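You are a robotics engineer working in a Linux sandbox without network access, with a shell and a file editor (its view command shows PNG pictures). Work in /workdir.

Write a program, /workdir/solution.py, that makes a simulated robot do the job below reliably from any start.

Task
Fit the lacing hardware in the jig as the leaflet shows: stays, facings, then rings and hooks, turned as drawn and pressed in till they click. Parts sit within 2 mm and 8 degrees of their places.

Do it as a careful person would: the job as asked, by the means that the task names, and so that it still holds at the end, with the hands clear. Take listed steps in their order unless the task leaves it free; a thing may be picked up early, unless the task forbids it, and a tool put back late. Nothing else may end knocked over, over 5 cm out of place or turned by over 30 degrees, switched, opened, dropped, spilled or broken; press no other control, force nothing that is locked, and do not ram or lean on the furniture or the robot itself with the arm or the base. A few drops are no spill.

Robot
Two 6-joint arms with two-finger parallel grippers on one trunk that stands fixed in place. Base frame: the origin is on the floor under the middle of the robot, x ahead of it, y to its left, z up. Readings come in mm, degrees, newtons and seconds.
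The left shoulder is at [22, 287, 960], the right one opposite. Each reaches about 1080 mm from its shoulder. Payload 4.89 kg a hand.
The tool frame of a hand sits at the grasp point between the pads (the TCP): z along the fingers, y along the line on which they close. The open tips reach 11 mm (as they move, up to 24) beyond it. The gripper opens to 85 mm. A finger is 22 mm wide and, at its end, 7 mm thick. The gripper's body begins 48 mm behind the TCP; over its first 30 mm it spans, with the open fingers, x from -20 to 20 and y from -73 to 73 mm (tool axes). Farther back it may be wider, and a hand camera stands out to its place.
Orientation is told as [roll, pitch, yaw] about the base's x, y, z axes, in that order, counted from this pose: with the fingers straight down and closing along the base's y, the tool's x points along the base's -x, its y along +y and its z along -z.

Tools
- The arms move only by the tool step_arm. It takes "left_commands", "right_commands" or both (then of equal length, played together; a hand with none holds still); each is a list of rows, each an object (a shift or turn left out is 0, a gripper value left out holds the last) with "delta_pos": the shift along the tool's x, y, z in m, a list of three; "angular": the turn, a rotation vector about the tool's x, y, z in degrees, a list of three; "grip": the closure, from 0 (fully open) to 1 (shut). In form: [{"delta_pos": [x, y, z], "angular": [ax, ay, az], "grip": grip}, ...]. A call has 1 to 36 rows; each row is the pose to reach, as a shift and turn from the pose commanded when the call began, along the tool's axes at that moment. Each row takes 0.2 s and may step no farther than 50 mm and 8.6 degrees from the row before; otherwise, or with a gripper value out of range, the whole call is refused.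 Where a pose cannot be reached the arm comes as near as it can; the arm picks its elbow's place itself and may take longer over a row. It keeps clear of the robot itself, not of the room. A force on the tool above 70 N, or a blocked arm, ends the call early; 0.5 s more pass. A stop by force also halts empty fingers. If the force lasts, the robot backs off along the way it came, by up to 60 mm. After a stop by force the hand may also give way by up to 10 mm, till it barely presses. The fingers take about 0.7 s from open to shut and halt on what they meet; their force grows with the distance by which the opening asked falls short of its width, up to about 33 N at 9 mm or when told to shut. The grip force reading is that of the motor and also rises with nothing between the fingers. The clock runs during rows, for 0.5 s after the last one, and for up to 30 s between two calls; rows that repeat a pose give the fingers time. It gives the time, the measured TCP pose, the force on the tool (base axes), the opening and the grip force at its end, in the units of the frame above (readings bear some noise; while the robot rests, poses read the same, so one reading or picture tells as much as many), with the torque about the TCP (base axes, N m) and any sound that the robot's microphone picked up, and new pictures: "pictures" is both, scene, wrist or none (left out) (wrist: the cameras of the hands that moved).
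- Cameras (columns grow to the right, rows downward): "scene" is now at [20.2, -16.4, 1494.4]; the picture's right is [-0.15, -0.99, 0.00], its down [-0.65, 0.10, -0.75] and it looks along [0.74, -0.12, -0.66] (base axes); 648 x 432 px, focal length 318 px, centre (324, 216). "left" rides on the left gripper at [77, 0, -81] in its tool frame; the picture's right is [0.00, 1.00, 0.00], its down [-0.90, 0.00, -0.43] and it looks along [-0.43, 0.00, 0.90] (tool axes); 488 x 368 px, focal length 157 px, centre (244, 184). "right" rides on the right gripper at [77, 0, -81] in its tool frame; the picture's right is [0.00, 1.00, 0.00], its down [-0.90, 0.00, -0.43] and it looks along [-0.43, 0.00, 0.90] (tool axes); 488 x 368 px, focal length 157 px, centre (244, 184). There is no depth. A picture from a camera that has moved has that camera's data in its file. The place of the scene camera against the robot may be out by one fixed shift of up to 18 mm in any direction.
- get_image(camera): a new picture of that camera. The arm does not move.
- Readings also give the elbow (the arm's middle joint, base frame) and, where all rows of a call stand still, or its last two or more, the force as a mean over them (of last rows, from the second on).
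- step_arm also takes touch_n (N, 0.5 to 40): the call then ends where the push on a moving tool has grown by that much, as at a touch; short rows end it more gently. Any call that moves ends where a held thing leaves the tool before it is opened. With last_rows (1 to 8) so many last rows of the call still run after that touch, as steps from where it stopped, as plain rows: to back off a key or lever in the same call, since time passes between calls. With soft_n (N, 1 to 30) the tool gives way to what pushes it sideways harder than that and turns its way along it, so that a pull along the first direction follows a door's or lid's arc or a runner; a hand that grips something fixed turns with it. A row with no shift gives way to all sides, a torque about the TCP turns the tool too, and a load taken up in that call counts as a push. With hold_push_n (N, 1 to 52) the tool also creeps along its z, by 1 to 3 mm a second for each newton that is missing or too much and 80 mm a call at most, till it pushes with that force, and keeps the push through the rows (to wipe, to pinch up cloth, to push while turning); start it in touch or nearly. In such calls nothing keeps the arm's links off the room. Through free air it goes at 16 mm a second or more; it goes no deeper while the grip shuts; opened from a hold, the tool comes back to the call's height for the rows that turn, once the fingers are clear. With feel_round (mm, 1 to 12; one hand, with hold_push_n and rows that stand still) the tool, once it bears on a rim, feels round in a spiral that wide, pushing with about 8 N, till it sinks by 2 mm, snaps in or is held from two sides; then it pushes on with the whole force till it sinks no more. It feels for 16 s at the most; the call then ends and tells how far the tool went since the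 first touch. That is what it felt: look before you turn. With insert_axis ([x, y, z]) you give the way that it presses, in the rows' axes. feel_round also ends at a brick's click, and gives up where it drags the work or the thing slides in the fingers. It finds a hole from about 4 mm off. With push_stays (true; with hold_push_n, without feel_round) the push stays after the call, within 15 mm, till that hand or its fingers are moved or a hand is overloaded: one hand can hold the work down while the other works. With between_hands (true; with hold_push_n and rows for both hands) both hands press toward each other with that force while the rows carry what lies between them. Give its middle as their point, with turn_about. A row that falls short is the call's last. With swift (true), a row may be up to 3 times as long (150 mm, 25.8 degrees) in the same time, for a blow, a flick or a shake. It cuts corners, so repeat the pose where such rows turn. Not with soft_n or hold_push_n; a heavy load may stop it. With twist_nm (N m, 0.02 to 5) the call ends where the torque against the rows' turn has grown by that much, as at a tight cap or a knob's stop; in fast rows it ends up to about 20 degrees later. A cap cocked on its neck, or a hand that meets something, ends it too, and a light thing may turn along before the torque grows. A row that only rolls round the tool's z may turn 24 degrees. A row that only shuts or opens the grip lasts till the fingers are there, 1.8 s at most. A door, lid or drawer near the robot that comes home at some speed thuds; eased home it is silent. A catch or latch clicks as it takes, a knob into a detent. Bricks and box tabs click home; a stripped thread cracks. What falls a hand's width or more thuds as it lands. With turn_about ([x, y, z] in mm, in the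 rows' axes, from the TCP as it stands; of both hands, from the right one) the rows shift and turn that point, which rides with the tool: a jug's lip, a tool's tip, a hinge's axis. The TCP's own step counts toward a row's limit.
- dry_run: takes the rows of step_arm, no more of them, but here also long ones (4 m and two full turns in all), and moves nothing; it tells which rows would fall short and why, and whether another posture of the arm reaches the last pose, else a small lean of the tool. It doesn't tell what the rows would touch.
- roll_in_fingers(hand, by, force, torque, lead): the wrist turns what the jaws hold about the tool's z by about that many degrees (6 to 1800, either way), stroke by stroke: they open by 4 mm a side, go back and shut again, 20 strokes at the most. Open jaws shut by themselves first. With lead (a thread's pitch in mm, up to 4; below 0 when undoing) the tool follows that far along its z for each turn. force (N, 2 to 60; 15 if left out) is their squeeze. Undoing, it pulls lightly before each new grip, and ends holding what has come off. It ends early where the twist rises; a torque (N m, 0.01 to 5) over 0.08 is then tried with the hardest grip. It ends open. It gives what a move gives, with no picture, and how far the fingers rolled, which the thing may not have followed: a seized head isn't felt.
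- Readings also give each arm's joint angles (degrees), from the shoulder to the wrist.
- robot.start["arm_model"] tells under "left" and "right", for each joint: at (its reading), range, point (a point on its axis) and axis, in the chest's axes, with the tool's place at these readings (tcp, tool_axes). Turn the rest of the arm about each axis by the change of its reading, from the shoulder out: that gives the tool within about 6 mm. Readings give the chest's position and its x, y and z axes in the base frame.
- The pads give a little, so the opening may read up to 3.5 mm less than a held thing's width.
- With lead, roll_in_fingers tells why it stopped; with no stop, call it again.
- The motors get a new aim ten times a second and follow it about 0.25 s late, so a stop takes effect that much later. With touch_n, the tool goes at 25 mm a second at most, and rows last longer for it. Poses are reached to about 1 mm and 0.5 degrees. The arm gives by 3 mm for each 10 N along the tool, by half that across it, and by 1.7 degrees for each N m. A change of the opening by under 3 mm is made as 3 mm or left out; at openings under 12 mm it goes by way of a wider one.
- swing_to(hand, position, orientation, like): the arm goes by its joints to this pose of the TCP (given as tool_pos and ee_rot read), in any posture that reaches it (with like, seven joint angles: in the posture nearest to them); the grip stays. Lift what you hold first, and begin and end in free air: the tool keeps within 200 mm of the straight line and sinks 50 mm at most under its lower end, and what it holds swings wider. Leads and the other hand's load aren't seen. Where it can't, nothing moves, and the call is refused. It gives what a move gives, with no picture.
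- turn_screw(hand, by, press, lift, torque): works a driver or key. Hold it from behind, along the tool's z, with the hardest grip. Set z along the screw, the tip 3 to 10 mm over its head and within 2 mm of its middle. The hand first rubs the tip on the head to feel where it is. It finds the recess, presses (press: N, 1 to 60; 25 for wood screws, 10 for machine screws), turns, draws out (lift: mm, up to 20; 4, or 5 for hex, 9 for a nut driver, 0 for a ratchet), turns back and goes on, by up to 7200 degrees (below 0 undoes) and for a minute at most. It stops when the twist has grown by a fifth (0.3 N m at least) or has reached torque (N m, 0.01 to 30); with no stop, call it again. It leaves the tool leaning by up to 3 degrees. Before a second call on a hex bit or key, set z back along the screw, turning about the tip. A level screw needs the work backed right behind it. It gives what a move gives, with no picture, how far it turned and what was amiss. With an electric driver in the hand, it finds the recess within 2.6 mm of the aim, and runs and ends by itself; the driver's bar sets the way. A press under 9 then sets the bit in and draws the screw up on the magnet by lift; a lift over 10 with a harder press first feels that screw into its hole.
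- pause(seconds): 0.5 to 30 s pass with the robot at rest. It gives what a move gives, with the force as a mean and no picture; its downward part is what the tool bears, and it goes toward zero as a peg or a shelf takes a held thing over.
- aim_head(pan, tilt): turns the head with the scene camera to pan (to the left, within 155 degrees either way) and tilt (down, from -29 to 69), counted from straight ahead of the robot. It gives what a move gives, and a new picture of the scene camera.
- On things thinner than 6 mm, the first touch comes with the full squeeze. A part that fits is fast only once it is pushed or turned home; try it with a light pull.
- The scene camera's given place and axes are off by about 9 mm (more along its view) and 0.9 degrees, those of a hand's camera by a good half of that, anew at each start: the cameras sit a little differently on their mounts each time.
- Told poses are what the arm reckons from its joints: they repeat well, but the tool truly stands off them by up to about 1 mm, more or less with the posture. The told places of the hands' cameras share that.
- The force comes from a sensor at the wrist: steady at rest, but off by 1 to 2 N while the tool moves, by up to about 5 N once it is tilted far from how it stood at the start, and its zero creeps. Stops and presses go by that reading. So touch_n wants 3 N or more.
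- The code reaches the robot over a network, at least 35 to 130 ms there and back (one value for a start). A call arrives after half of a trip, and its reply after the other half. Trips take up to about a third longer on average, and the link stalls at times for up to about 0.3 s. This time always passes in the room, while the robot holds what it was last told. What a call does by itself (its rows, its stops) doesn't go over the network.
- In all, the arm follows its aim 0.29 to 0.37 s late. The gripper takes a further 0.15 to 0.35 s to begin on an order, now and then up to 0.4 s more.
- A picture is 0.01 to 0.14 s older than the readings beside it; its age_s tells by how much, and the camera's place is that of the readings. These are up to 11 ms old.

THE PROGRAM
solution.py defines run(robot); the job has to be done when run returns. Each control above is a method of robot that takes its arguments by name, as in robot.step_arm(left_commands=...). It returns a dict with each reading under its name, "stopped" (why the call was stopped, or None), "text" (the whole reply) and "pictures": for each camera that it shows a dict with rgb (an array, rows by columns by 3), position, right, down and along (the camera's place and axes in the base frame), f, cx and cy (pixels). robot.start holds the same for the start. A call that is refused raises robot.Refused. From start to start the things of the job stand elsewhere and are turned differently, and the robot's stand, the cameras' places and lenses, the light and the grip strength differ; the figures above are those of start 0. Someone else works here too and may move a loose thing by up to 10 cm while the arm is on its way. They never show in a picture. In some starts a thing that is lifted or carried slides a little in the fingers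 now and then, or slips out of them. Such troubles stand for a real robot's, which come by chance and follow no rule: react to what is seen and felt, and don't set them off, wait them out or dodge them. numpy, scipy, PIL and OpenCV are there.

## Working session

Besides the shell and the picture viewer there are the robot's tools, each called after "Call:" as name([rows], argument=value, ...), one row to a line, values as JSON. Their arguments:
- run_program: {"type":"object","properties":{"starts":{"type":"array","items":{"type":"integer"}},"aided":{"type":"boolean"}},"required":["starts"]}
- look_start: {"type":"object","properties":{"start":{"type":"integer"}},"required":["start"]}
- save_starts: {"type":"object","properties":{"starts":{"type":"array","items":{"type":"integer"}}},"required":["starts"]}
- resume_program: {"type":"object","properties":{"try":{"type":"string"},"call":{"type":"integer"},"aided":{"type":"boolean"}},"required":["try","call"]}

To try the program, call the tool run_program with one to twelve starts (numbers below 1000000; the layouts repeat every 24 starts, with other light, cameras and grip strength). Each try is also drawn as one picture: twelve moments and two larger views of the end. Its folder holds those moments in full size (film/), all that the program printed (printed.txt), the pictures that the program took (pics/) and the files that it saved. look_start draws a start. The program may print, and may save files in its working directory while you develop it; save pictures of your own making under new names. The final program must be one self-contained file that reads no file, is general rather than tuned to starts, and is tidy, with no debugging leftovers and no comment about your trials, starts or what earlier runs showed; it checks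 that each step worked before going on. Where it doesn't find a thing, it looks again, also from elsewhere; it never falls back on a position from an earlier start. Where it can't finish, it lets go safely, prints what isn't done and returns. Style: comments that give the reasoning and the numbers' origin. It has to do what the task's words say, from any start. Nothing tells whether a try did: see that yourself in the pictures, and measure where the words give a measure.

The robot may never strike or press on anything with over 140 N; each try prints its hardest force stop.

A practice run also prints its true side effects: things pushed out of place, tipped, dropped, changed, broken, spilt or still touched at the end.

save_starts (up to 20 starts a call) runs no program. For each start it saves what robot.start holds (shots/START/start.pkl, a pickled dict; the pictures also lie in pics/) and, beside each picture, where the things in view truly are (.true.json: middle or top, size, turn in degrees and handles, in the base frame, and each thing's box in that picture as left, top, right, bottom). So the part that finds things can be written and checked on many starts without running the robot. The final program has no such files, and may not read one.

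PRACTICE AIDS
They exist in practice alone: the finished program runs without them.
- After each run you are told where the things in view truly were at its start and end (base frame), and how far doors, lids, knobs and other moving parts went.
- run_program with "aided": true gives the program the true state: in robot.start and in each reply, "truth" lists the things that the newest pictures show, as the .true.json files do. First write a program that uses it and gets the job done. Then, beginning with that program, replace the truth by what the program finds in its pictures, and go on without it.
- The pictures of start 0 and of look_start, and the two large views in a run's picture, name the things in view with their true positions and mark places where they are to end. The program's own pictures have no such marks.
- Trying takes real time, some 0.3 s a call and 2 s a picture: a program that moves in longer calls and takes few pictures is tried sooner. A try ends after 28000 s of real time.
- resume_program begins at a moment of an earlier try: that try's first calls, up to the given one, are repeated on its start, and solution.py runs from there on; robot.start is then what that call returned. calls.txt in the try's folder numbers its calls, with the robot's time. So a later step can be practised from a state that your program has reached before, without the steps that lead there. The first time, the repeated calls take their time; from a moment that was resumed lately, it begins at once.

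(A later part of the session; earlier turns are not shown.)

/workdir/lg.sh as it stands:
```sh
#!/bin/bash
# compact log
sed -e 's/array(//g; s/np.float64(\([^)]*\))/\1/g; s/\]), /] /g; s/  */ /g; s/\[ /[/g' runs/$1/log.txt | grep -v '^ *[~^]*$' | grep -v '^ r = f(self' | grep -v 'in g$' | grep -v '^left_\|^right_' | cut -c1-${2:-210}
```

```bash
cd /workdir && head -300 src/y_job.py
```

```text
# ------------------------------------------------------------------ the job

WIDE = 50  # the opening between grasps; the gripper makes changes under 3 mm badly, so all go by way of it


class Job:
    def __init__(self, robot):
        self.robot, self.reply, self.clicked = robot, robot.start, False
        self.left, self.right = self.hands = Hand(self, "left"), Hand(self, "right")
        self.busy = None
        self.solids = np.concatenate([SOLIDS, KEEP_OUT])
        self.strips = [Strip(kind, side) for kind in STRIPS for side in (-1, 1)]
        # Loops and back walls face the middle of the jig. The leaflet's order: rings, black, silver.
        self.seats = [Part(shape, shift(jig_holes(side, FACING_TOP)[k]) @ turn(Z * 90 * side))
                      for k, shape in enumerate(ROW) for side in (1, -1)]
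        self.laid, self.fitted, self.loose = [], [], []
        self.failures, self.blanks, self.surveys = [], [], 0
        self.source = self.load = None  # where the held thing was taken from, and its points in the tool frame
        self.unsure = False  # whether something has gone amiss since the board was last looked at
        self.steps, self.chance = 0, np.random.default_rng(0)  # steps spent on the present seat

    def whim(self, count=None):
        """Random costs. They grow with the steps that a seat takes, so that no vain plan is repeated for ever."""
        return self.chance.random(count) * min(6 * max(self.steps - 4, 0), 60)

    # ---- arms and cameras

    def make_way_for(self, hand):
        """Only one arm is over the board at a time."""
        if self.busy not in (None, hand):
            self.park(self.busy)
        self.busy = hand

    def park(self, hand):
        hand.travel(inv(hand.board) @ rigid(DOWN[:3, :3], (430, 480 * hand.mirror[1], 1120)))
        self.busy = None

    def leave(self):
        """Takes the arm that is at work out of the way."""
        for _ in range(3):
            try:
                self.make_way_for(None)
            except Trouble as trouble:
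                self.back_off(trouble)

    def find_board(self, pan):
        """Finds the board roughly, with the head camera."""
        self.reply = self.reply if pan is None else self.robot.aim_head(pan=pan, tilt=45)
        picture = self.reply["pictures"]["scene"]
        camera = rigid(np.stack([picture[k] for k in ("right", "down", "along")], 1), picture["position"])
        guess = shift((750, 0, 760))  # the middle of the search: ahead, at bench height
        score, found = match_board(View(picture, inv(guess) @ camera), 400, range(-30, 31, 5))
        if score < .42:
            raise Trouble("the work board is not in sight")
        for hand in self.hands:
            hand.board = guess @ found

    def prepare(self):
        """Lets each hand find the board exactly; if that fails, all begins anew with the head turned."""
        for pan in (None, 0, -25, 25):
            try:
                self.find_board(pan)
                self.park(self.left)
                self.right.calibrate(np.array([0, -150, TRAY_TOP + 5]))
                self.left.board = self.right.board
                self.left.calibrate(np.array([0, 0, JIG_FLOOR + 2]))
                self.left.opening = self.right.opening = WIDE
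                return
            except Trouble as trouble:
                self.back_off(trouble)
                self.leave()
        raise Trouble("the work board is not to be found")

    def handy(self, point):
        """Both hands, the better one for a point first. The one at work stays as long as it reaches well."""
        def stretch(hand):
            far = norm((carry(hand.board, point) - SHOULDER * hand.mirror)[:2])
            return far if hand is not self.busy or far > 900 else 0

        return sorted(self.hands, key=stretch)

    def look_down(self, target, distance, points=None):
        target = np.array(target, float)
        target[2] = max(target[2], surface(target) - 2)
        offers = [(*hand.overhead(target, distance, target[None] if points is None else points), hand)
                  for hand in self.hands]
        _, pose, hand = min(offers, key=lambda offer: offer[0] + 12 * (offer[2] is not self.busy))
        if pose is None:
            raise Trouble("no camera can get above a place")
        return hand.look(pose)

    def sweep(self, xs, ys, distance):
        """Pictures from above a grid of places, row by row and to and fro."""
        views = []
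        for row, y in enumerate(ys):
            for x in xs[::1 if row % 2 else -1]:
                try:
                    views.append(self.look_down((x, y, 30), distance))
                except Trouble as trouble:
                    print(f"no picture at {x:.0f}, {y:.0f}: {trouble}")
        return views

    def look_round(self):
        """After a mishap: follows the board, which is loose on the bench, and looks for stray parts on and near it.

        Gives the move from the old board frame to the new.
        """
        tops = [max([JIG_FLOOR] + [strip.seat[2, 3] for strip in self.laid if strip.side == side]) for side in (-1, 1)]
        holes = np.vstack([TRAY_HOLES, jig_holes(-1, tops[0]), jig_holes(1, tops[1])])
        doubt = np.array([.001, .001, 3, 10, 10, .001])
        views = self.sweep((-50, 50), (40, -90, -220), 125)
        move, count = fit_holes(views, rigid(), holes, doubt, 8)
        if count < 16:
            move = match_board(self.look_down((0, -100, 30), 250), 120, range(-15, 16, 3))[1]
            move, count = fit_holes(views, move, holes, doubt, 8)
        if count < 12 or norm(carry(move, holes) - holes, axis=1).max() < .8:  # less is the arms' own error
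            move = rigid()
        for hand in self.hands:
            hand.board = hand.board @ move
        for thing in views + [part for part in self.loose if surface(part.middle) < BOARD_TOP]:
            thing.pose = inv(move) @ thing.pose
        self.spot(views, 10)
        self.unsure = False
        return inv(move)

    # ---- finding rings and hooks

    @property
    def parts(self):
        return self.loose + self.fitted

    def others(self, part):
        return [other for other in self.parts if other is not part]

    def forget(self, part):
        self.loose = [other for other in self.loose if norm(other.middle - part.middle) > 7]

    def add(self, part):
        """Takes a part into the record, in place of any that was thought to lie there."""
        self.forget(part)
        self.loose.append(part)

    def spot(self, views, tries):
        """Adds the parts that views show and that we do not know yet; gives the spots left in doubt."""
        holes = np.vstack([HOLES] + [carry(strip.pose, strip.holes) for strip in self.strips])
        spots, busy = busy_map(views, holes)
        # Lettering and rails make the jig and the rack busy too, and parts seldom get there.
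        busy *= np.where((abs(spots[..., 0]) < 72) & (spots[..., 1] > -115) | (spots[..., 1] > 150), .6, 1)
        busy *= box_gap(spots, KEEP_OUT) > -8
        # A silver hook hardly shows against the tray, but it hides the hole that it stands in.
        seen = [find_holes(view, TRAY_HOLES, 2)[0] for view in views]
        for k, hole in enumerate(TRAY_HOLES):
            looks = [k in found for view, found in zip(views, seen) if clarity(view, hole) > .5]
            if looks and np.mean(looks) < .5:
                busy[norm(spots[..., :2] - hole[:2], axis=-1) < 2] += .4
        for blank in self.blanks:
            busy *= np.where(norm(spots - blank, axis=-1) < 10, .6, 1)

        def pass_over(part):
            busy[cKDTree(part.points[:, :2]).query(spots[..., :2], distance_upper_bound=7)[0] < 7] = 0

        for part in self.parts:
            pass_over(part)
        doubtful = []
        while len(self.parts) < len(self.seats) and busy.max() > .15 and len(doubtful) < tries:
            point = spots.reshape(-1, 3)[busy.argmax()]
            chosen = best_views(views, point, 3)
            part = recognise(chosen, point, self.parts, 11, 4)[0] if len(chosen) > 1 else None
            if part and all(norm(part.middle - other.middle) > 7 for other in self.parts):
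                self.add(part)
                pass_over(part)
            else:
                part = None
                doubtful.append(point)
            busy[norm(spots - point, axis=-1) < (4 if part else 12)] = 0
        return doubtful

    def survey(self):
        """Looks the bench over for loose parts, each time from other places, and closely where in doubt."""
        if self.surveys % 2:
            views = self.sweep((-110, -30, 60, 150), (320, 200, 70, -70, -200, -330, -450), 120)
        else:
            views = self.sweep((-95, -20, 55, 125), (135, 0, -134, -268, -390), 120)
        self.surveys += 1
        self.loose = []
        for point in self.spot(views, 25)[:3 * self.surveys + 3]:
            if len(self.parts) < len(self.seats) and all(norm(point - part.middle) > 12 for part in self.parts):
                if self.inspect(point) is None:
                    self.blanks.append(point)

    def revisit(self, part):
        """Looks closely at a known part before it is handled; it may have rolled or been moved."""
        self.forget(part)
        count = len(self.loose)
        part = self.inspect(part.middle)
        self.unsure |= len(self.loose) == count
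        return part

    def inspect(self, point):
        """Close pictures of a spot till one pose of a part leads clearly; gives the part there, or None."""
        views, part = [], None
        while len(views) < (5 if part else 3):
            for hand in self.handy(point):
                try:
                    views.append(hand.look_at(point, 65, views))
                    break
                except Trouble as trouble:
                    print(f"no close picture: {trouble}")
            else:
                break
            if len(views) > 1:
                part, lead = recognise(views, point, self.parts, 10, 8)
                if part and norm(part.middle - point) < 7 and lead > 1.15:
                    break
                point = part.middle if part else point
        if part is None or any(norm(part.middle - other.middle) < 7 for other in self.fitted):
            self.spot(views, 4)
            return None
        self.add(part)
        return part

    # ---- handling

    def choose(self, planner, thing, *details):
        """The hand with the best plan, and that plan; the other hand is asked only if the first one's is poor."""
        offers = []
        for hand in self.handy(thing.pose[:3, 3]):
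            way = planner(hand, thing, self.others(thing), *details)
            if way is not None:
                offers.append((way.cost + 10 * (hand is not self.busy), hand, way))
                if way.cost < 45:
                    break
        return min(offers, key=first) if offers else (np.inf, None, None)

    def take(self, hand, way, thing, least):
        """Goes in along the fingers, shuts them and lifts; the width between them must be at least so much."""
        ready = way.tool @ shift(-20 * Z)
        hand.opening = way.opening
        hand.travel(shift(10 * Z) @ ready)
        hand.move(ready, stride=5, rest=1)
        hand.creep(way.tool)
        if hand.gap_to(way.tool) > 2.5:
            raise Trouble("the fingers met something on their way in")
        width = hand.grip(0)
        if not least < width < way.width + 3:
            raise Trouble(f"the fingers shut on {width:.1f} mm, not {way.width:.1f}")
        self.source, self.load = hand.pose, carry(inv(way.tool), thing.points[::8])
        hand.move(shift(13 * Z) @ hand.pose, stride=5)

    def let_go(self, hand, by=7):
        """Opens a little, draws back along the fingers, and opens wide only when clear."""
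        self.source = None
        hand.grip(max(hand.read("width") + by, 14))
        hand.move(hand.pose @ shift(-22 * Z), stride=6)
        hand.opening = WIDE

    def attempt(self, hand, way, action, *details):
        """Does a thing with a planned grasp. If that fails, what is still held goes back where it came from."""
        try:
            action(hand, way, *details)
        except Trouble as trouble:
            print(f"trying again: {trouble}")
            self.failures.append(way.tool)
            self.unsure = True
            try:
                if self.source is not None and hand.read("width") > 2 and not self.clicked:
                    hand.travel(shift(12 * Z) @ self.source, self.load)
                    hand.creep(self.source)
            finally:
                self.let_go(hand)

    def back_off(self, trouble):
        print(f"trying again: {trouble}")
        self.unsure = True
        if self.busy and self.busy.pose[2, 3] < 200:
            with contextlib.suppress(Trouble):
                self.busy.move(shift(15 * Z) @ self.busy.pose @ shift(-20 * Z), stride=10)
            self.busy.opening = WIDE

    # ---- stays and facings

    def sight(self, strip):
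        """Looks for a strip within 40 mm of where it is thought to be; tells whether it is there."""
        views = [self.look_down(carry(strip.pose, np.array([7 * strip.side, y, 0])), 135, strip.points[::12])
                 for y in (45, -45)]
        level = shift(strip.pose[:3, 3]) @ turn(Z * bearing(strip.pose[:3, 0]))
        guesses = (shift(np.array([-9, 0, 9])[:, None, None] * Z) @ level
                   @ turn(np.arange(-18, 19, 3)[:, None] * Z)).reshape(-1, 4, 4)
        pose = max((strip.search(view, guesses, 40, 1.5) for view in views), key=first)[1]
        for doubt in ((2, 2, 1, 2, 2, 4), (1, 1.5, .5, 1, 1, 1.5)):
            score, pose = strip.settle(views, pose, doubt)
        there = score > .75 and strip.has_colour(views[0], pose)
        if there:
            strip.rest(pose)
        return there

    def find_strip(self, strip):
        """Finds a strip where it was last, or else anywhere on the bench."""
```

```bash
cd /workdir && tail -n +301 src/y_job.py; cat src/z_run.py src/dev.py
```

```text
        with contextlib.suppress(Trouble):
            if self.sight(strip):
                return
        guesses = (shift(np.array([6, 18, 30])[:, None, None] * Z)
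                   @ turn(np.arange(0, 360, 3)[:, None] * Z)).reshape(-1, 4, 4)
        strip.pose = max((strip.search(view, shift(view.eye * (1, 1, 0)) @ guesses, 130, 2.5)
                          for view in self.sweep((-50, 90), (300, 150, 0, -150), 230)),
                         key=first, default=(0, strip.pose))[1]
        if not self.sight(strip):
            raise Trouble(f"the {strip.name} is not to be found")

    def held_pose(self, hand, strip, held, reach):
        """How a strip lies in the hand, which it may have slid in."""
        view = hand.look()
        pose = strip.search(view, view.tool @ held @ turn(np.arange(-4, 5, 2)[:, None] * Z), reach, 1.25)[1]
        score, pose = strip.settle([view], pose, (.4, .1, 1, 1, 1, .5))
        if score < .75:
            raise Trouble(f"the {strip.name} does not lie in the fingers as it should")
        return inv(view.tool) @ pose

    def carry_strip(self, hand, way, strip, sway):
        self.take(hand, way, strip, way.width - 3.5)
        held = self.held_pose(hand, strip, inv(way.tool) @ strip.pose, 20)
        over = JIG_RIM + strip.thick - strip.seat[2, 3] + .8  # from there it just clears the rims
        try:
            hand.travel(shift(Z * (over + 12)) @ way.pose @ inv(held), self.load)
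            hand.move(shift(Z * (over + 3)) @ way.pose @ inv(held), stride=4, rest=1)
            held = self.held_pose(hand, strip, held, 12)
            goal = way.pose @ inv(held)
            hand.creep(shift(Z * over) @ goal)
        except Trouble:
            if hand.read("width") < 2:
                strip.fall(hand.pose @ held)
            raise
        # The pocket leaves 0.5 mm of play, about the arm's own error. So the strip sways on its
        # way down, each end at its own beat, and falls in where it passes over the pocket.
        rows = np.arange(1, 31)
        toe, collar, along = (sway * np.sin(2 * np.pi * rows / beat) * np.clip((30 - rows) / 5, 0, 1)
                              for beat in (5, 6, 7))
        lowest = max(surface(goal[:3, 3]) + SKIM - lowest_finger(goal, way.width), 0)
        steps = np.stack([0 * rows, 0 * rows, np.degrees((1.3 * collar - toe) / 180), (toe + 1.3 * collar) / 2, along,
                          np.interp(rows, (0, 15), (over, lowest))], 1)
        strip.pose = way.pose
        hand.play(list(way.pose @ twist(steps) @ inv(held)), touch_n=8)
        self.let_go(hand, 9)

    def clear_jig(self):
        """Takes stray parts off the jig, where they would get under a strip."""
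        for self.steps in range(12):
            stray = next(filter(on_jig, self.loose), None)
            if stray and (stray := self.revisit(stray)) and on_jig(stray):
                self.improve(stray, stand_costs(self.hands, self.seats[0].pose))

    def lay(self, strip):
        for attempt in range(12):
            try:
                self.clear_jig()
                self.find_strip(strip)
                if attempt and not strip.seated():
                    strip.pose = self.look_round() @ strip.pose
                if strip.seated():
                    self.laid.append(strip)
                    return
                _, hand, way = self.choose(plan_strip, strip)
                if way is None:
                    raise Trouble(f"no hand can take the {strip.name}")
                self.attempt(hand, way, self.carry_strip, strip, min(.9 + .2 * attempt, 1.6))
            except Trouble as trouble:
                self.back_off(trouble)
        raise Trouble(f"the {strip.name} does not go into its pocket")

    # ---- rings and hooks

    def carry_part(self, hand, way, part, least, over):
        """Takes a part and brings it to a height over its goal. Meanwhile it is off the record."""
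        self.take(hand, way, part, least)
        self.forget(part)
        hand.travel(shift(Z * over) @ way.goal, self.load, rest=2)

    def shift_part(self, hand, way, part):
        """Takes a part to the tray, and sets its pin in a hole or lays it down. Any hold is good enough for that."""
        self.carry_part(hand, way, part, 3, max(way.sink, 0) + 9)
        hand.creep(way.goal, touch=3)
        self.add(Part(part.shape, way.pose))
        self.let_go(hand)

    def fit_part(self, hand, way, part, seat):
        self.carry_part(hand, way, part, way.width - 3.5, PIN + 7)
        hand.creep(shift(Z) @ way.goal)
        # The click takes about 15 N. Should the pin bear on the leather, the hand first feels for the hole.
        if hand.measured[2, 3] < way.goal[2, 3] + 3:
            hand.press(22, rows=4)
        if not self.clicked:
            hand.press(26, feel_round=4)
        if not self.clicked and hand.measured[2, 3] > way.goal[2, 3] + 4:
            raise Trouble("the pin did not find its hole")
        self.add(Part(part.shape, seat.pose))
        self.let_go(hand, 5)

    def press(self, part, force):
        """Presses a part that stands in a hole with the shut fingertips: a ring on its dome, a hook on its tongue."""
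        top = (0, -4.5, 4.7) if part.shape is RING else (0, 0, part.shape.high[2])
        spin, pitch = grid((0, 180), (0, -10, 10, -20, 20)).T
        tools = part.pose @ shift(top) @ turn(spin[:, None] * Z) @ turn(pitch[:, None] * Y) @ DOWN
        tools = tools @ shift(-Z * tip_reach(0) + 8 * np.sign(pitch)[:, None] * X)  # on the lower corner
        _, hand, tool = min(((abs(lean) + 99 * ~hand.reaches(tool) + hand.effort(tool) / 9, hand, tool)
                             for hand in self.hands for lean, tool in zip(pitch, tools)), key=first)
        self.failures.append(shift(part.middle - 23 * Z))
        hand.travel(shift(Z * 20) @ tool)
        hand.grip(0)
        hand.creep(shift(-Z * 2) @ tool)
        hand.press(force, rows=8)
        hand.move(shift(Z * 25) @ tool, stride=5)
        hand.opening = WIDE

    def push(self, hand, way):
        hand.travel(shift(Z * 25) @ way.tool)
        hand.grip(0)
        hand.creep(way.tool, touch=3)
        hand.creep(shift(way.goal[:3, 3] - way.tool[:3, 3]) @ hand.pose, touch=8)
        hand.move(shift(Z * 25) @ hand.pose, stride=5)
        hand.opening = WIDE

    def troubles(self, part):
        """How many grasps have failed about where a part lies."""
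        return sum(norm(carry(tool, 23 * Z) - part.middle) < 16 for tool in self.failures)

    def best_move(self, part, costs):
        room = box_gap(TRAY_HOLES, [other.box for other in self.others(part)])
        costs = costs + np.where(room > 10, 150 / np.maximum(room, 1), np.inf)[:, None]
        best = self.choose(plan_move, part, [0, 1], costs)
        return best if best[0] < 65 else min(best, self.choose(plan_move, part, [2], costs), key=first)

    def improve(self, part, costs):
        """One step to get a part standing in the tray."""
        if part.askew() and self.troubles(part) % 2 == 0:
            return self.press(part.askew(), 5)
        cost, hand, way = self.best_move(part, costs)
        if cost > 150:  # it is hemmed in: a neighbour may be easier to take away
            for other in [other for other in self.loose if 0 < norm(other.middle - part.middle) < 38]:
                other = self.revisit(other)
                offer = self.best_move(other, costs) if other else [np.inf]
                if offer[0] < cost:
                    (cost, hand, way), part = offer, other
                    break
        if way is not None and self.troubles(part) % 4 < 3:
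            return self.attempt(hand, way, self.shift_part, part)
        _, hand, way = self.choose(plan_push, part)
        self.failures.append(shift(part.middle - 23 * Z))
        if way is not None:
            self.attempt(hand, way, self.push)
            self.failures.append(way.tool)

    def advance(self, part, seat, costs):
        """One step with a part toward a seat for its kind."""
        seated = part.hole(seat.pose[None, :3, 3]) is not None
        if seated and norm(turn_of(inv(seat.pose) @ part.pose)) < 6:
            self.press(seat, 30)
            self.clicked |= self.troubles(seat) > 2  # pressed thrice with twice the click's force, it is home
            return
        if seated or part.hole() is not None:
            _, hand, way = self.choose(plan_fitting, part, seat.pose)
            if way is not None and way.lean < costs.min() + 12 + self.whim():
                return self.attempt(hand, way, self.fit_part, part, seat)
        self.improve(part, costs)

    def next_part(self, seat):
        """What lies in the jig must go first. What is on the tray is next, which keeps the tray free."""
        parts = [part for part in self.loose if part.shape is seat.shape or on_jig(part)]
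        return min(parts, default=None, key=lambda part: (
            2 * self.troubles(part) - 20 * on_jig(part) - 3 * (part.middle[2] > TRAY_TOP - 3)
            + angle(part.pose[:3, 2], Z) / 180))

    def fill(self, seat):
        costs, surveys, self.clicked = stand_costs(self.hands, seat.pose), self.surveys, False
        for self.steps in range(60):
            try:
                if self.unsure:
                    self.look_round()
                part = self.next_part(seat)
                if part is None and self.surveys > surveys + 2:
                    break
                if part is None:
                    self.survey()
                elif (part := self.revisit(part)) and part.shape is seat.shape:
                    self.advance(part, seat, costs)
                elif part and on_jig(part):
                    self.improve(part, costs)
            except Trouble as trouble:
                self.back_off(trouble)
            if self.clicked:
                self.forget(seat)
                self.fitted.append(seat)
                return
        raise Trouble(f"no {seat.shape.name} could be found and fitted")

    def check(self):
        """A last look at the jig: each part must show within the task's 2 mm and 8 degrees of its place."""
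        views = self.sweep((-25, 25), (70, 0, -70), 110)
        for seat in list(self.fitted):
            patches = [close_up(view, seat.middle, self.others(seat)) for view in best_views(views, seat.middle, 3)]
            score, pose = seat.shape.settle(patches, seat.pose, [1, .5], (0, 0, 4, .7, .7, 0)) if patches else (0, 0)
            if score < seat.shape.sure or norm((pose - seat.pose)[:3, 3]) > 2 or angle(pose[:3, 0], seat.pose[:3, 0]) > 8:
                print(f"In doubt: the {seat.shape.name} at {seat.pose[:2, 3].round()} clicked, but does not look right.")

    def work(self):
        self.prepare()
        self.survey()
        for strip in self.strips:
            self.lay(strip)
        self.solids = np.concatenate([self.solids, [(strip.points.min(0) - 5 * Z, strip.points.max(0))
                                                    for strip in self.laid]])
        for seat in self.seats:
            self.fill(seat)
        self.check()


def run(robot):
    job = Job(robot)
    try:
        job.work()
    except Trouble as trouble:
        print(f"Cannot go on: {trouble}.")
    job.leave()
    missing = [strip.name for strip in job.strips if strip not in job.laid]
    missing += [seat.shape.name for seat in job.seats if seat not in job.fitted]
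    print(f"Not fitted: {', '.join(missing)}." if missing else "The strips are in, and all rings and hooks have clicked.")


# ---- dev only
import pickle as _pk, time as _tm, os as _os, functools as _ft, traceback as _tb, resource as _rs
np.set_printoptions(precision=1, suppress=True, linewidth=220)
_N = [0]
TAG = ['']; LIMIT = [4200]
START = int(_os.getcwd().split('start')[-1]) if 'start' in _os.getcwd() else 0
_log = open('log.txt', 'w')
_print = print
def print(*a): _print(*a, file=_log, flush=True)
_view = Hand.view
def _saved_view(self):
    v = _view(self); _N[0] += 1
    r = {k: x for k, x in self.job.reply.items() if k not in ('pictures', 'text')}
    _pk.dump(dict(png=cv2.imencode('.png', v.rgb)[1], f=v.f, cx=v.centre[0] + .5, cy=v.centre[1] + .5, pose=v.pose, tool=v.tool, board=self.board,
                  mount=self.mount, hand=self.name, read=r, tag=TAG[0], opening=self.opening), open(f'v{_N[0]:03d}.pkl', 'wb'))
    v.n = _N[0]
    return v
Hand.view = _saved_view
def six(T): return np.r_[turn_of(T), T[:3, 3]]
def say(job, *a): print(f"[{job.reply['time']:.0f} v{_N[0]} c{job.robot.calls}]", *a)
def show(h, t=''):
    r = h.job.reply
    say(h.job, t, h.measured[:3, 3], 'F', h.read('force'), 'w', h.read('width'), r['stopped'] and r['stopped'].split('): ')[-1][:24] or '',
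          {k[-11:]: v for k, v in r.items() if not k.startswith(('left', 'right', 'chest', 'head', 'time', 'text', 'pictures', 'truth', 'stopped'))} or '')
def truth(job, hand=None):
    B = inv((hand or job.busy).board)
    return [dict(o, at=carry(B, np.array(o['centre'], float))) for o in job.reply.get('truth') or []]
def true_at(job, p, r=12):
    return [(o['name'][:3], o['at'], o['yaw'], o['tilt']) for o in truth(job) if norm(o['at'] - p) < r]
def desc(p): return p and f"{p.shape.name[:3]} {p.middle} yaw {bearing(p.pose[:3, 0]):.0f} t{angle(p.pose[:3, 2], Z):.0f}{' HOLE' if p.hole() is not None else ''}"
def wdesc(w):
    d = {k: (round(float(v), 1)) for k, v in vars(w).items() if np.ndim(v) == 0}
    return f"pick {angle(w.tool[:3, 2], -Z):.0f} " + ' '.join(f'{k} {v:g}' for k, v in d.items())
class Counted:
    def __init__(self, robot): self.r, self.calls, self.start, self.Refused = robot, 0, robot.start, robot.Refused
    def __getattr__(self, n):
        f = getattr(self.r, n)
        def g(**k):
            self.calls += 1; r = f(**k)
            if r.get('time', 0) > LIMIT[0]: raise RuntimeError('time limit')
            odd = [x for x in r if 'leant' in x or 'short' in x]
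            if odd: print('ODD', self.calls, odd)
            return r
        return g
def wrap(cls, name, before=None, after=None):
    f = getattr(cls, name)
    def g(self, *a, **k):
        if before: before(self, *a, **k)
        r = f(self, *a, **k)
        if after: after(self, r, *a, **k)
        return r
    setattr(cls, name, g)
_rec = recognise
LAST = [None]
def recognise(views, point, others, reach, count):
    r = _rec(views, point, others, reach, count); LAST[0] = (len(views), round(r[1], 2)); return r
wrap(Job, 'inspect', after=lambda j, r, p: say(j, 'inspect', p, '->', desc(r), LAST[0], true_at(j, r.middle if r else p)))
wrap(Job, 'survey', after=lambda j, r: say(j, 'SURVEY', len(j.parts), '; '.join(desc(p) for p in j.loose)))
wrap(Job, 'attempt', before=lambda j, h, w, act, *d: say(j, 'DO', act.__name__ if act.__name__ != 'g' else 'fit', h.name, wdesc(w)))
wrap(Job, 'take', after=lambda j, r, h, w, *a: say(j, '  took', h.read('width'), 'at', six(inv(w.tool) @ j.source)[3:]))
wrap(Job, 'find_strip', after=lambda j, r, s: say(j, 'strip', s.name, turn_of(s.pose), s.miss().ravel(), [(o['yaw'], o['tilt']) for o in truth(j) if s.kind in o['name'] and norm(o['at'] - s.points.mean(0)) < 20]))
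wrap(Job, 'held_pose', after=lambda j, r, h, s, held, reach: say(j, '  held', six(inv(held) @ r)))
wrap(Job, 'fill', before=lambda j, s: (save_state(j, f'seat{len(j.fitted)}.pkl'), say(j, 'SEAT', len(j.fitted), s.shape.name)))
wrap(Job, 'press', after=lambda j, r, s, f: say(j, 'PRESSED', f, j.clicked))
wrap(Job, 'prepare', after=lambda j, r: (save_state(j, 'cal.pkl'), [print(h.name, six(h.board), six(inv(CAMERA) @ h.mount)) for h in j.hands]))
wrap(Job, 'look_round', after=lambda j, r: say(j, 'ROUND', six(r), len(j.parts), desc(j.loose[-1]) if j.loose else ''))
wrap(Job, 'let_go', before=lambda j, h, *a: show(h, '  let go'))
wrap(Hand, 'press', after=lambda h, r, *a, **k: show(h, f'  press {a} {k.get("feel_round", "")}'))
wrap(Hand, 'play', before=lambda h, poses, again=True, **k: again or h.job.clicked or print('MISS', h.name, h.pose[:3, 3], poses[-1][:3, 3], turn_of(inv(h.pose) @ poses[-1]), np.array(posture(h.mirror, h.board @ poses[-1])), h.read('joint angles')))
def _carried(j, r, h, way, part, least, over):
    p = Part(part.shape, h.measured @ inv(way.tool) @ part.pose)
    say(j, '  hover', desc(p), true_at(j, p.middle, 20))
wrap(Job, 'carry_part', after=_carried)
SHAPES = {s.name: s for s in (RING, BLACK, SILVER)}
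def save_state(job, name):
    d = {k: v for k, v in job.__dict__.items() if k not in ('left', 'right', 'hands', 'busy', 'robot', 'reply', 'seats', 'loose', 'fitted', 'strips', 'laid')}
    st = dict(job=d, busy=job.busy and job.busy.name, hands=[{k: v for k, v in h.__dict__.items() if k != 'job'} for h in job.hands],
              loose=[(p.shape.name, p.pose) for p in job.loose], fitted=len(job.fitted), strips=[s.pose for s in job.strips], laid=len(job.laid), calls=job.robot.calls)
    _pk.dump(st, open(name, 'wb'))
def load_state(robot, name):
    job = Job(Counted(robot)); st = _pk.load(open(name, 'rb'))
    job.__dict__.update(st['job'])
    for h, d in zip(job.hands, st['hands']): h.__dict__.update(d)
    job.busy = st['busy'] and getattr(job, st['busy'])
    job.loose = [Part(SHAPES[n], p) for n, p in st['loose']]; job.fitted = job.seats[:st['fitted']]
    for s, p in zip(job.strips, st['strips']): s.pose = p
    job.laid = job.strips[:st['laid']]
    return job
def guarded(job, f):
    t0 = _tm.time()
    try: f()
    except Exception: print(_tb.format_exc())
    msg = f"END fitted {len(job.fitted)} laid {len(job.laid)} sim {job.reply['time']:.0f} real {_tm.time() - t0:.0f} cpu {_tm.process_time():.0f} mem {_rs.getrusage(0).ru_maxrss // 1024}"
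    print(msg); _print(msg)
```

```bash
cd /workdir && python3 st.py 026_start27 | cut -c1-220; echo ----------; ./lg.sh 026_start27 240 | tail -60
```

```text
170 v38 rin@-114,-56,5 t51
170 SURVEY 16
176 v40 rin@-65,-237,18 t0H r k1 0>0 l0A c25 w17.4/17.6
212 v42 bla@63,-273,20 t0H r k0 0>0 l0A c39 w16.8/16.8
310 SURVEY 16
348 v72 rin@39,10,25 t21 r k1 6>20 l0A c31 w17.4/15.6
385 near stay carry_strip r 0/27.2
420 near stay
435 round [] 16 rin [-21.1 -204.4 18.2] yaw -120 t0 HOLE carry_strip r 17/27.2
467 near stay
483 round [] 16 rin [-21.1 -204.4 18.2] yaw -120 t0 HOLE carry_strip r 18
 !something slipped out of the right hand
504 near stay
519 round [0. 0. -0.3 1.6 -0.1 -0. ] 16 rin [-21.1 -204.4 18.2] yaw -1 carry_strip r 3/27.2
552 near stay
567 round [] 16 rin [-21.1 -204.4 18.2] yaw -120 t0 HOLE carry_strip r 1/26.8
 !something slipped out of the right hand
593 near stay
609 round [] 16 rin [-21.1 -204.4 18.2] yaw -120 t0 HOLE carry_strip r 1/27.2
638 near stay
654 round [] 16 rin [-21.1 -204.4 18.2] yaw -120 t0 HOLE carry_strip r 16/28.4
684 near stay
700 round [] 16 rin [-21.1 -204.4 18.2] yaw -120 t0 HOLE carry_strip r 6/28.4
 !the near stay is not to be found
 !the near stay is not to be found
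 !the near stay is not to be found
 !the near stay is not to be found
 !<run_path>.Trouble: the near stay does not go into its pocket
 !END fitted 0 laid 0 sim 969 real 1087 cpu 235 mem 282
----------
[449 v85 c132] held [-0.2 -0. -0.3 -0.4 -1. 0.3]
[453 v86 c135] held [-2.7 -0.1 -0. 0. 0.7 0.7]
[458 v86 c137] let go [-32.5 41.2 53.9] F [0.1, 0.4, 0.6] w 27.2 the force on the tool ch 
[467 v88 c141] strip near stay [-2.1 -17.6 0. ] [-1.3 0.3 7.1 -1.7 0.4 10.6] [(-90.0, 24)]
[483 v94 c147] ROUND [0. 0. 0. 0. 0. 0.] 16 rin [-21.1 -204.4 18.2] yaw -120 t0 HOLE
[483 v94 c147] DO carry_strip right pick 18 width 28.1 opening 38.1 cost 9.2
trying again: something slipped out of the right hand
[495 v94 c151] let go [-39.7 31.1 55.5] F [1.8, 0.3, 0.1] w 0.0 the held thing left the 
[504 v96 c155] strip near stay [-3. -1.7 -1.7] [-1.8 -0.3 2.6 -6.8 0.2 11.2] [(-92.0, 4)]
[519 v102 c161] ROUND [0. 0. -0.3 1.6 -0.1 -0. ] 16 rin [-21.1 -204.4 18.2] yaw -120 t0 HOLE
[519 v102 c161] DO carry_strip right pick 3 width 27.6 opening 37.5 cost 5
[532 v102 c166] took 27.2 at [-0.2 0.2 -0. ]
[533 v103 c167] held [-0.5 0. -0.2 -0.1 -0.7 0.1]
[537 v104 c170] held [-2.1 0. -0. -0.1 -0.1 1.1]
[542 v104 c172] let go [-32.8 43.9 51.3] F [0.2, 0.1, -0.4] w 27.2 the force on the tool ch 
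[552 v106 c176] strip near stay [0.3 0.7 -5.4] [1.9 -0.2 4.7 -13.8 1.3 4. ] [(-95.0, 0)]
[567 v112 c182] ROUND [0. 0. 0. 0. 0. 0.] 16 rin [-21.1 -204.4 18.2] yaw -120 t0 HOLE
[567 v112 c182] DO carry_strip right pick 1 width 27.6 opening 37.5 cost 8.8
[580 v112 c187] took 26.8 at [-0.2 -0.2 -0.1]
[581 v113 c188] held [-0.4 -0. -0.3 -0.4 -8.5 -1. ]
trying again: something slipped out of the right hand
[584 v113 c190] let go [-32.2 52.2 56.1] F [0.0, 0.5, 0.0] w 0.0 the held thing left the 
[593 v115 c194] strip near stay [0.3 0.9 -1. ] [-20.4 -1. 4.6 -23.4 -0.9 3.9] [(-91.0, 0)]
[609 v121 c200] ROUND [0. 0. 0. 0. 0. 0.] 16 rin [-21.1 -204.4 18.2] yaw -120 t0 HOLE
[609 v121 c200] DO carry_strip right pick 1 width 27.6 opening 37.5 cost 4.3
[621 v121 c205] took 27.2 at [0.1 -0. -0.3]
[622 v122 c206] held [-0.3 -0.1 -0.2 -0.2 -0.1 -0.7]
[626 v123 c209] held [-2.3 -0.1 0.1 0.1 0.3 0.9]
[629 v123 c211] let go [-32.6 43.8 55.4] F [0.0, 0.1, 0.3] w 27.2 the force on the tool ch 
[638 v125 c215] strip near stay [-3.1 -15.6 -3.9] [0.6 -0.1 6.5 -11.7 1.1 11.8] [(-94.0, 21)]
[654 v131 c221] ROUND [0. 0. 0. 0. 0. 0.] 16 rin [-21.1 -204.4 18.2] yaw -120 t0 HOLE
[654 v131 c221] DO carry_strip right pick 16 width 28.8 opening 38.8 cost 15.2
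[666 v131 c226] took 28.4 at [0.1 -0. 0.1]
[667 v132 c227] held [0.3 -0. 0. -0. -0.3 0.2]
[672 v133 c230] held [-4. -0. -0.1 0. 0.7 0.1]
[675 v133 c232] let go [-31.7 16.8 57.5] F [-0.6, 0.2, 1.1] w 28.4 the force on the tool ch 
[684 v135 c236] strip near stay [-5.4 -3.4 0.9] [0.6 -0. 3.1 2.7 0.6 18.7] [(-89.0, 7)]
[700 v141 c242] ROUND [0. 0. 0. 0. 0. 0.] 16 rin [-21.1 -204.4 18.2] yaw -120 t0 HOLE
[700 v141 c242] DO carry_strip right pick 6 width 28.8 opening 38.8 cost 14.2
[713 v141 c247] took 28.4 at [-0.1 0.1 -0. ]
[714 v142 c248] held [-0.2 0. 0.2 0. -0.2 0.4]
[718 v143 c251] held [-2.3 -0. -0.1 -0.1 0.1 1. ]
[720 v143 c253] let go [-32.3 20.1 56.1] F [-0.4, 0.5, 0.7] w 28.4 the force on the tool ch 
trying again: the near stay is not to be found
trying again: the near stay is not to be found
trying again: the near stay is not to be found
trying again: the near stay is not to be found
Traceback (most recent call last):
 File "solution.py", line 1927, in guarded
 try: f()
 File "solution.py", line 1949, in work
 job.work()
 File "solution.py", line 1829, in work
 self.lay(strip)
 File "solution.py", line 1944, in stray_lay
 lay(strip)
 File "solution.py", line 1689, in lay
 raise Trouble(f"the {strip.name} does not go into its pocket")
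<run_path>.Trouble: the near stay does not go into its pocket
END fitted 0 laid 0 sim 969 real 1087 cpu 235 mem 282
```

```bash
cd /workdir && cat src/d_find.py src/d_strip.py
```

```text
class Part:
    def __init__(self, shape, pose):
        self.shape, self.pose = shape, pose

    @property
    def middle(self):
        return carry(self.pose, self.shape.middle)

    @property
    def points(self):
        return carry(self.pose, self.shape.sparse)

    @property
    def box(self):
        return np.array([self.points.min(0), self.points.max(0)])

    def hole(self, holes=TRAY_HOLES):
        """The hole that the part stands in, if any."""
        apart = norm(holes - self.pose[:3, 3], axis=1)
        return holes[apart.argmin()] if apart.min() < 2.5 and angle(self.pose[:3, 2], Z) < 12 else None

    def askew(self):
        """If the part is stuck aslant in a hole of the tray: the same part, upright."""
        apart = norm(TRAY_HOLES - carry(self.pose, -4 * Z), axis=1)
        if apart.min() < 3.5 and 10 < angle(self.pose[:3, 2], Z) < 35:
            return Part(self.shape, shift(TRAY_HOLES[apart.argmin()]) @ turn(Z * bearing(self.pose[:3, 0])))
        return None

    def rests(self):
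        """A real part lies neither deep in a fixture nor high in the air, but its pin may be in a hole."""
        pin = carry(self.pose, -6 * Z)
        in_hole = norm((HOLES - pin)[:, :2], axis=1).min() < 3.5
        return -2.5 < box_gap(self.points[self.shape.sparse[:, 2] > (0 if in_hole else -PIN)], SOLIDS).min() < 8


HOLES = np.vstack([TRAY_HOLES] + [jig_holes(side, JIG_FLOOR) for side in (-1, 1)])


def surface(points):
    """The height of the fixtures under each point."""
    inside = ((points[..., None, :2] > SOLIDS[:, 0, :2]) & (points[..., None, :2] < SOLIDS[:, 1, :2])).all(-1)
    return (inside * SOLIDS[:, 1, 2]).max(-1)


def clarity(view, points, border=6):
    """From 0 to 1, how well a view shows points: from near by, and from above."""
    sight = view.eye - points
    return (view.shows(points, border) * np.clip((58 - angle(sight, Z)) / 25, 0, 1)
            * np.clip((260 - norm(sight, axis=-1)) / 140, 0, 1))


def busy_map(views, holes):
    """Spots over the bench, and how much the views show edges of mixed directions there.

    The fixtures' edges are straight and shadows are soft, so this singles out small parts.
    """
    spots = plane(np.arange(-140, 240, 2.), np.arange(-500, 370, 2.), 0)
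    spots[..., 2] = surface(spots) + 6
    total, weight = 0, 1e-3
    for view in views:
        light = np.log(cv2.GaussianBlur(view.rgb.astype(np.float32), (0, 0), .7) + 12)
        twice = ((cv2.Sobel(light, -1, 1, 0) + 1j * cv2.Sobel(light, -1, 0, 1)) ** 2).mean(2)
        edges = pairs(twice / (abs(twice) + .16))
        for hole in holes[find_holes(view, holes, 2)[0]]:
            rim = view.pixels(hole + HOLE_RIM * heading(np.arange(0, 360, 30)))
            cv2.fillConvexPoly(edges, np.rint(rim).astype(np.int32), 0)
        busy = cv2.GaussianBlur(norm(edges, axis=2), (0, 0), 5) - norm(cv2.GaussianBlur(edges, (0, 0), 5), axis=2)
        clear = clarity(view, spots)
        total, weight = total + clear * view.sample(spots, busy), weight + clear
    return spots, total / weight * (weight > .15)


def best_views(views, point, count):
    """The clearest views of a point, from different sides."""
    worth, chosen = np.array([clarity(view, point, 15) for view in views]), []
    while len(chosen) < count and worth.max() > .05:
        chosen.append(views[worth.argmax()])
        worth *= [min(angle(view.eye - point, chosen[-1].eye - point) / 35, 1) for view in views]
    return chosen


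def recognise(views, point, others, reach, count):
    """The part near a point, if there is one, and its score's lead over other turns of it."""
    neighbours = [other for other in others if norm(other.middle - point) < 50]
    patches = [close_up(view, point, neighbours) for view in views]
    # Brass reads about 0.6 on this scale, wood 0.3 to 0.45, steel and the bench 0.
    brass = np.mean([(yellow(patch.rgb[55:-55, 55:-55]) > .5).mean() for patch in patches]) > .03
    for shapes in [[RING]] * int(brass) + [[SILVER, BLACK]]:
        found = []
        for shape in shapes:
            fits = [shape.settle(patches, pose, [1.5]) for pose in shape.guesses(patches, point, reach, count)]
            fits = [shape.settle(patches, pose, [1, .5]) for _, pose in sorted(fits, key=first)[count // 2:]]
            fits = [(score, pose) for score, pose in fits if Part(shape, pose).rests()]
            if fits:
                score, pose = max(fits, key=first)
                rivals = [rival for rival, other in fits if norm(turn_of(inv(pose) @ other)) > 30]
                tint, shine = shape.colour(pose, patches)
                if score > shape.sure and (tint > .35 if shape is RING else tint < .18):
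                    # The black hook is the larger, with more edges to score with. It must win by the
                    # more, the brighter the thing is: black shines about 0.2, silver mostly over 0.4.
                    handicap = .85 + shine if shape is BLACK else 1
                    found.append((score / handicap, score / max(rivals + [shape.sure]), Part(shape, pose)))
        if found:
            _, lead, part = max(found, key=first)
            hole = part.hole()
            if hole is not None:  # the hole leaves nothing open but the part's turn and a little play
                upright = shift(hole) @ turn(Z * bearing(part.pose[:3, 0]))
                part.pose = part.shape.settle(patches, upright, [1, .5], (0, 0, 2, .2, .2, 0))[1]
            return part, lead
    return None, 0


# ------------------------------------------------------------------ stays and facings
# Strip frame: origin on the top face, amid the holes, on the line of the first four.

class Strip:
    def __init__(self, kind, side):
        self.kind, self.side, self.thick = kind, side, STRIPS[kind]["thick"]
        self.name = f"{'near' if side < 0 else 'far'} {kind}"
        self.pose = shift((side * STRIPS[kind]["rack_x"], RACK_Y, RACK_TOP + self.thick))
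        # The first strip's place on the rack is free for all, and within reach of both arms.
        self.relay = shift((-STRIPS["stay"]["rack_x"], RACK_Y, RACK_TOP + self.thick))
        self.seat = shift((side * ROW_X, 0, STRIPS[kind]["seat"] + self.thick))
        self.holes = row_holes(side)
        corners = np.c_[STRIP_OUTLINE * (side, 1), np.zeros(len(STRIP_OUTLINE))]
        sides = np.roll(corners, -1, 0) - corners
        outline = [(corner + way * share, np.cross(Z, unit(way))) for corner, way in zip(corners, sides)
                   for share in np.arange(1, norm(way), 2) / norm(way)]
        rims = [(hole + 2.1 * way, way) for hole in self.holes for way in heading(np.arange(0, 360, 20))]
        self.rim, normals = np.array(outline + rims).swapaxes(0, 1)
        self.strokes = pairs((normals @ (1, 1j, 0)) ** 2) / len(normals)

    @property
    def points(self):
        return carry(self.pose, self.rim)

    def edges_at(self, y):
        """The strip's two long edges at a place along it."""
        outer, inner = STRIP_OUTLINE[8:1:-1], STRIP_OUTLINE[11:]
        return np.array([(self.side * np.interp(y, edge[:, 1], edge[:, 0]), y, 0) for edge in (inner, outer)])

    def search(self, view, guesses, reach, cell):
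        """The best match of outline and holes within reach (mm) of any of the guessed poses."""
        half = np.rint(np.array([40, 110]) / cell).astype(int)
        drawn = np.zeros((*(2 * half[::-1] + 1), 2), np.float32)
        u, v = (np.rint(self.rim[:, :2] / cell).astype(int) + half).T
        np.add.at(drawn, (v, u), self.strokes)
        drawn, margin, found = cv2.GaussianBlur(drawn, (0, 0), .7), int(reach / cell), []
        for guess in guesses:
            patch = Patch(view, guess, half=half + margin, cell=cell)
            fit = cv2.matchTemplate(patch.edges, drawn, cv2.TM_CCORR)
            v, u = np.unravel_index(fit.argmax(), fit.shape)
            pose = guess @ shift(cell * np.array([u - margin, v - margin, 0]))
            found.append((fit.max() * self.has_colour(view, pose), pose))
        return max(found, key=first)

    def has_colour(self, view, pose):
        """Red over green is about 0.35 on leather, 0.2 on wood and under 0.1 on a stay."""
        points = carry(pose, self.holes + (self.side * 7, 0, 0))
        red, green, _ = np.median(view.sample(points), 0) + 1
        return 1 - green / red > .24 if self.kind == "facing" else 1 - green / red < .14

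    def settle(self, views, pose, doubt):
        """Moves a pose within its doubt to where the edges meet best; gives the score and the pose."""
        for cell, share in ((1.5, 1), (1, .5), (.5, .25), (.5, .12)):
            patches = [Patch(view, pose, half=(55 / cell, 125 / cell), cell=cell) for view in views]
            edges = [(self.rim, self.strokes)] * len(views)
            pose = climb(lambda poses: agreement(patches, edges, poses), pose, np.zeros(3), share * np.array(doubt))
        shown = np.mean([view.shows(carry(pose, self.rim), anywhere=True) for view in views])
        return agreement(patches, edges, pose[None])[0] / max(shown, .4), pose

    def rest(self, pose):
        """Takes a seen pose. Its height is only good to 1 mm, so on the rack the rack's own is better."""
        rack = RACK_TOP + self.thick
        if abs(carry(pose, self.holes)[:, 2] - rack).max() < 2.2:
            pose = shift((*pose[:2, 3], rack)) @ turn(Z * bearing(pose[:3, 0]))
        self.pose = pose

    def fall(self, pose):
        """Takes the pose that it should have come to lie in, had it slipped from the fingers at the given one."""
        self.pose = shift(Z * (surface(carry(pose, self.rim)).max() + self.thick - pose[2, 3])) @ pose

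    def seated(self):
        """An end that rides on the jig's rim is seen 0.6 mm higher still, as all heights are."""
        miss, rim = self.miss(), JIG_RIM + self.thick - self.seat[2, 3]
        return abs(miss[:, :2]).max() < 1.3 and miss[:, 2].max() < .6 + rim / 2

    def miss(self):
        """How far the end holes lie from their places in the jig."""
        return carry(self.pose, self.holes[[0, -1]]) - carry(self.seat, self.holes[[0, -1]])
```

```bash
cd /workdir && ./lg.sh 026_start27 420 | head -32; cat off.py | head -70
```

```text
left [-0. -0.2 -0.1 682.8 -70.9 760.3] [0.3 -0.1 -0.2 -3.8 2.5 3. ]
right [0. -0. -0.1 681.8 -70.2 759.3] [-0.4 0. 0. -1.6 4.1 7.9]
[170 v38 c42] inspect [-120. -54. 6.] -> rin [-114.2 -56.4 4.8] yaw 64 t51 (2, 1.7) [('bra', [-114.7, -56. , 5.7] 64.0, 50)]
[170 v38 c42] SURVEY 16 rin [-65.7 -236.6 18.2] yaw -90 t0 HOLE; rin [-107.5 30.8 6.5] yaw -8 t20; bla [63.7 -272.6 20.4] yaw -90 t0 HOLE; rin [115.6 -258.4 5.2] yaw 95 t61; sil [-8.4 -134.2 14.8] yaw -91 t93; rin [-131.5 -250.6 6. ] yaw 17 t89; rin [-110.6 -186.9 5.5] yaw -30 t62; rin [83.7 -324.2 9.2] yaw 45 t158; rin [110.3 -69.3 4.1] yaw -62 t51; sil [115.2 -129. 8.9] yaw 19 t92; bla [17.9 -236.8 20.4] yaw 138 t0
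[176 v40 c44] inspect [-65.7 -236.6 18.2] -> rin [-65.2 -237. 18.2] yaw -90 t0 HOLE (2, 1.97) [('bra', [-64.4, -236.9, 18.8] -90.0, 0)]
[176 v40 c44] DO shift_part right pick 0 width 17.4 kind 1 cost 24.7 opening 25.4 pitch 0 lean 0 sink 9 aimed 1 hole 5
[192 v40 c49] took 17.6 at [-0.1 -0.1 0. ]
[198 v40 c50] hover rin [30.2 9.9 53.7] yaw -90 t0 [('bra', [30.2, 10.2, 55.7] -90.0, 1)]
[201 v40 c51] let go [36.4 10.1 61.2] F [0.2, -0.1, -0.1] w 17.6 
[212 v42 c55] inspect [63.7 -272.6 20.4] -> bla [63.4 -272.7 20.4] yaw -89 t0 HOLE (2, 1.35) []
[212 v42 c55] DO shift_part right pick 0 width 16.8 kind 0 cost 39.3 opening 24.8 pitch 0 lean 0 sink 9 aimed 1 hole 5
[225 v42 c60] took 16.8 at [0.1 0. -0.1]
[230 v42 c61] hover bla [-29.6 -75.2 53.4] yaw -90 t0 []
[234 v42 c62] let go [-30.5 -83.7 59.2] F [-0.1, -0.2, 0.1] w 16.8 
[310 v70 c92] SURVEY 16 rin [-114.4 -56.4 6.2] yaw 64 t53; bla [17.9 -237.1 20.4] yaw 138 t0 HOLE; rin [-107.1 30.7 8.1] yaw -8 t17; rin [-131.1 -250.6 7.3] yaw 30 t89; rin [-110.1 -186.5 6.2] yaw -21 t62; sil [28.5 -138.2 15. ] yaw 176 t110; sil [-8.3 -134.1 14.9] yaw -31 t97; rin [83.3 -323.9 9.2] yaw 45 t157; rin [115.1 -257.9 5.1] yaw 96 t65; rin [109.9 -69.5 4.3] yaw -63 t52; sil [115.1 -129. 8.7] yaw 19 t91; si
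[348 v72 c94] inspect [38.3 10.8 25.2] -> rin [38.8 10.5 24.9] yaw -101 t21 (2, 1.95) [('bra', [39.2, 10.2, 25.7] -102.0, 20)]
[348 v72 c94] DO shift_part right pick 6 width 17.4 kind 1 cost 30.8 opening 25.4 pitch 20 lean 0.1 sink 9 aimed 1 hole 5
[366 v72 c99] took 15.6 at [-0.2 -0.2 -0.1]
[372 v72 c100] hover rin [-20.5 -204.8 36.5] yaw -120 t0 [('bra', [-20.5, -204.8, 37.8] -114.0, 15)]
[375 v72 c101] let go [-17.7 -206.6 49.3] F [1.3, -0.2, -0.1] w 15.6 the force on the tool ch 
[385 v74 c105] strip near stay [0. 0. 0.] [7.4 241.9 -8. 7.4 241.9 -8. ] [(-90.0, 0)]
[385 v74 c105] DO carry_strip right pick 0 width 27.6 opening 37.5 cost 4.3
[399 v74 c110] took 27.2 at [-0.1 -0.2 -0.1]
[400 v75 c111] held [-0.1 0.1 -0. -0. -0.3 0.2]
[407 v76 c114] held [-2.3 0. -0.2 -0.2 -0. 0.9]
[410 v76 c116] let go [-32.1 44.1 54.5] F [-0.4, -0.6, 1.2] w 27.2 the force on the tool ch 
[420 v78 c120] strip near stay [-2.4 -16.4 -0.2] [-1.2 0.4 6.5 -2.5 0.5 11.1] [(-91.0, 22)]
[435 v84 c126] ROUND [0. 0. 0. 0. 0. 0.] 16 rin [-21.1 -204.4 18.2] yaw -120 t0 HOLE
[435 v84 c126] DO carry_strip right pick 17 width 27.6 opening 37.5 cost 5.5
[448 v84 c131] took 27.2 at [-0.2 -0.1 -0.1]
[449 v85 c132] held [-0.2 -0. -0.3 -0.4 -1. 0.3]
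[453 v86 c135] held [-2.7 -0.1 -0. 0. 0.7 0.7]
import pickle,glob,sys,time
for _f in sorted(glob.glob('/workdir/src/[a-x]_*.py')): exec(compile(open(_f).read(),_f,'exec'))
np.set_printoptions(precision=2, suppress=True, linewidth=200)
def loadv(f,cal=None):
    d=pickle.load(open(f,'rb')); d['rgb']=cv2.imdecode(d['png'],1)
    r=d['read']; h=d['hand']; roll,pitch,yaw=r[h+'_ee_rot']
    base=shift(r[h+'_tool_pos'])@turn(Z*yaw)@turn(Y*pitch)@turn(X*roll)@DOWN
    B,M=(d['board'],d['mount']) if cal is None else cal[h]
    v=View(d,inv(B)@base@M,inv(B)@base); v.d=d; v.base=base; v.hand=h; v.tag=d['tag']; v.n=int(f[-7:-4]); v.B=B; v.M=M
    return v
def loadrun(run):
    st=pickle.load(open(f'/workdir/runs/{run}/cal.pkl','rb'))
    cal={h['name']:(h['board'],h['mount']) for h in st['hands']}
    return [loadv(f,cal) for f in sorted(glob.glob(f'/workdir/runs/{run}/v[0-9]*.pkl'))]
def crop(v,at,r=22,n=240):
    w=unit(at-v.eye); a=unit(np.cross(w,Z)+1e-6*X); b=np.cross(w,a); s=np.linspace(-r,r,n)
    P=at+s[None,:,None]*a+s[:,None,None]*b
    uv=v.pixels(P).astype(np.float32)
    im=cv2.remap(v.rgb,uv,None,cv2.INTER_CUBIC)
    def to(pts):
        d=pts-v.eye; q=d*(((at-v.eye)@w)/(d@w))[...,None]+v.eye-at
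        return np.stack([q@a,q@b],-1)*(n-1)/(2*r)+(n-1)/2
    return im,to
def sheet(ims,cols,out='/workdir/tmp/v.png'):
    H=max(i.shape[0] for i in ims); W=max(i.shape[1] for i in ims); o=np.zeros((H*((len(ims)+cols-1)//cols),W*cols,3),np.uint8)
    for k,i in enumerate(ims):
        r,c=divmod(k,cols); o[r*H:r*H+i.shape[0],c*W:c*W+i.shape[1]]=np.clip(i,0,255) if i.ndim==3 else np.clip(i,0,255)[...,None]
    cv2.imwrite(out,o[:,:,::-1])
```

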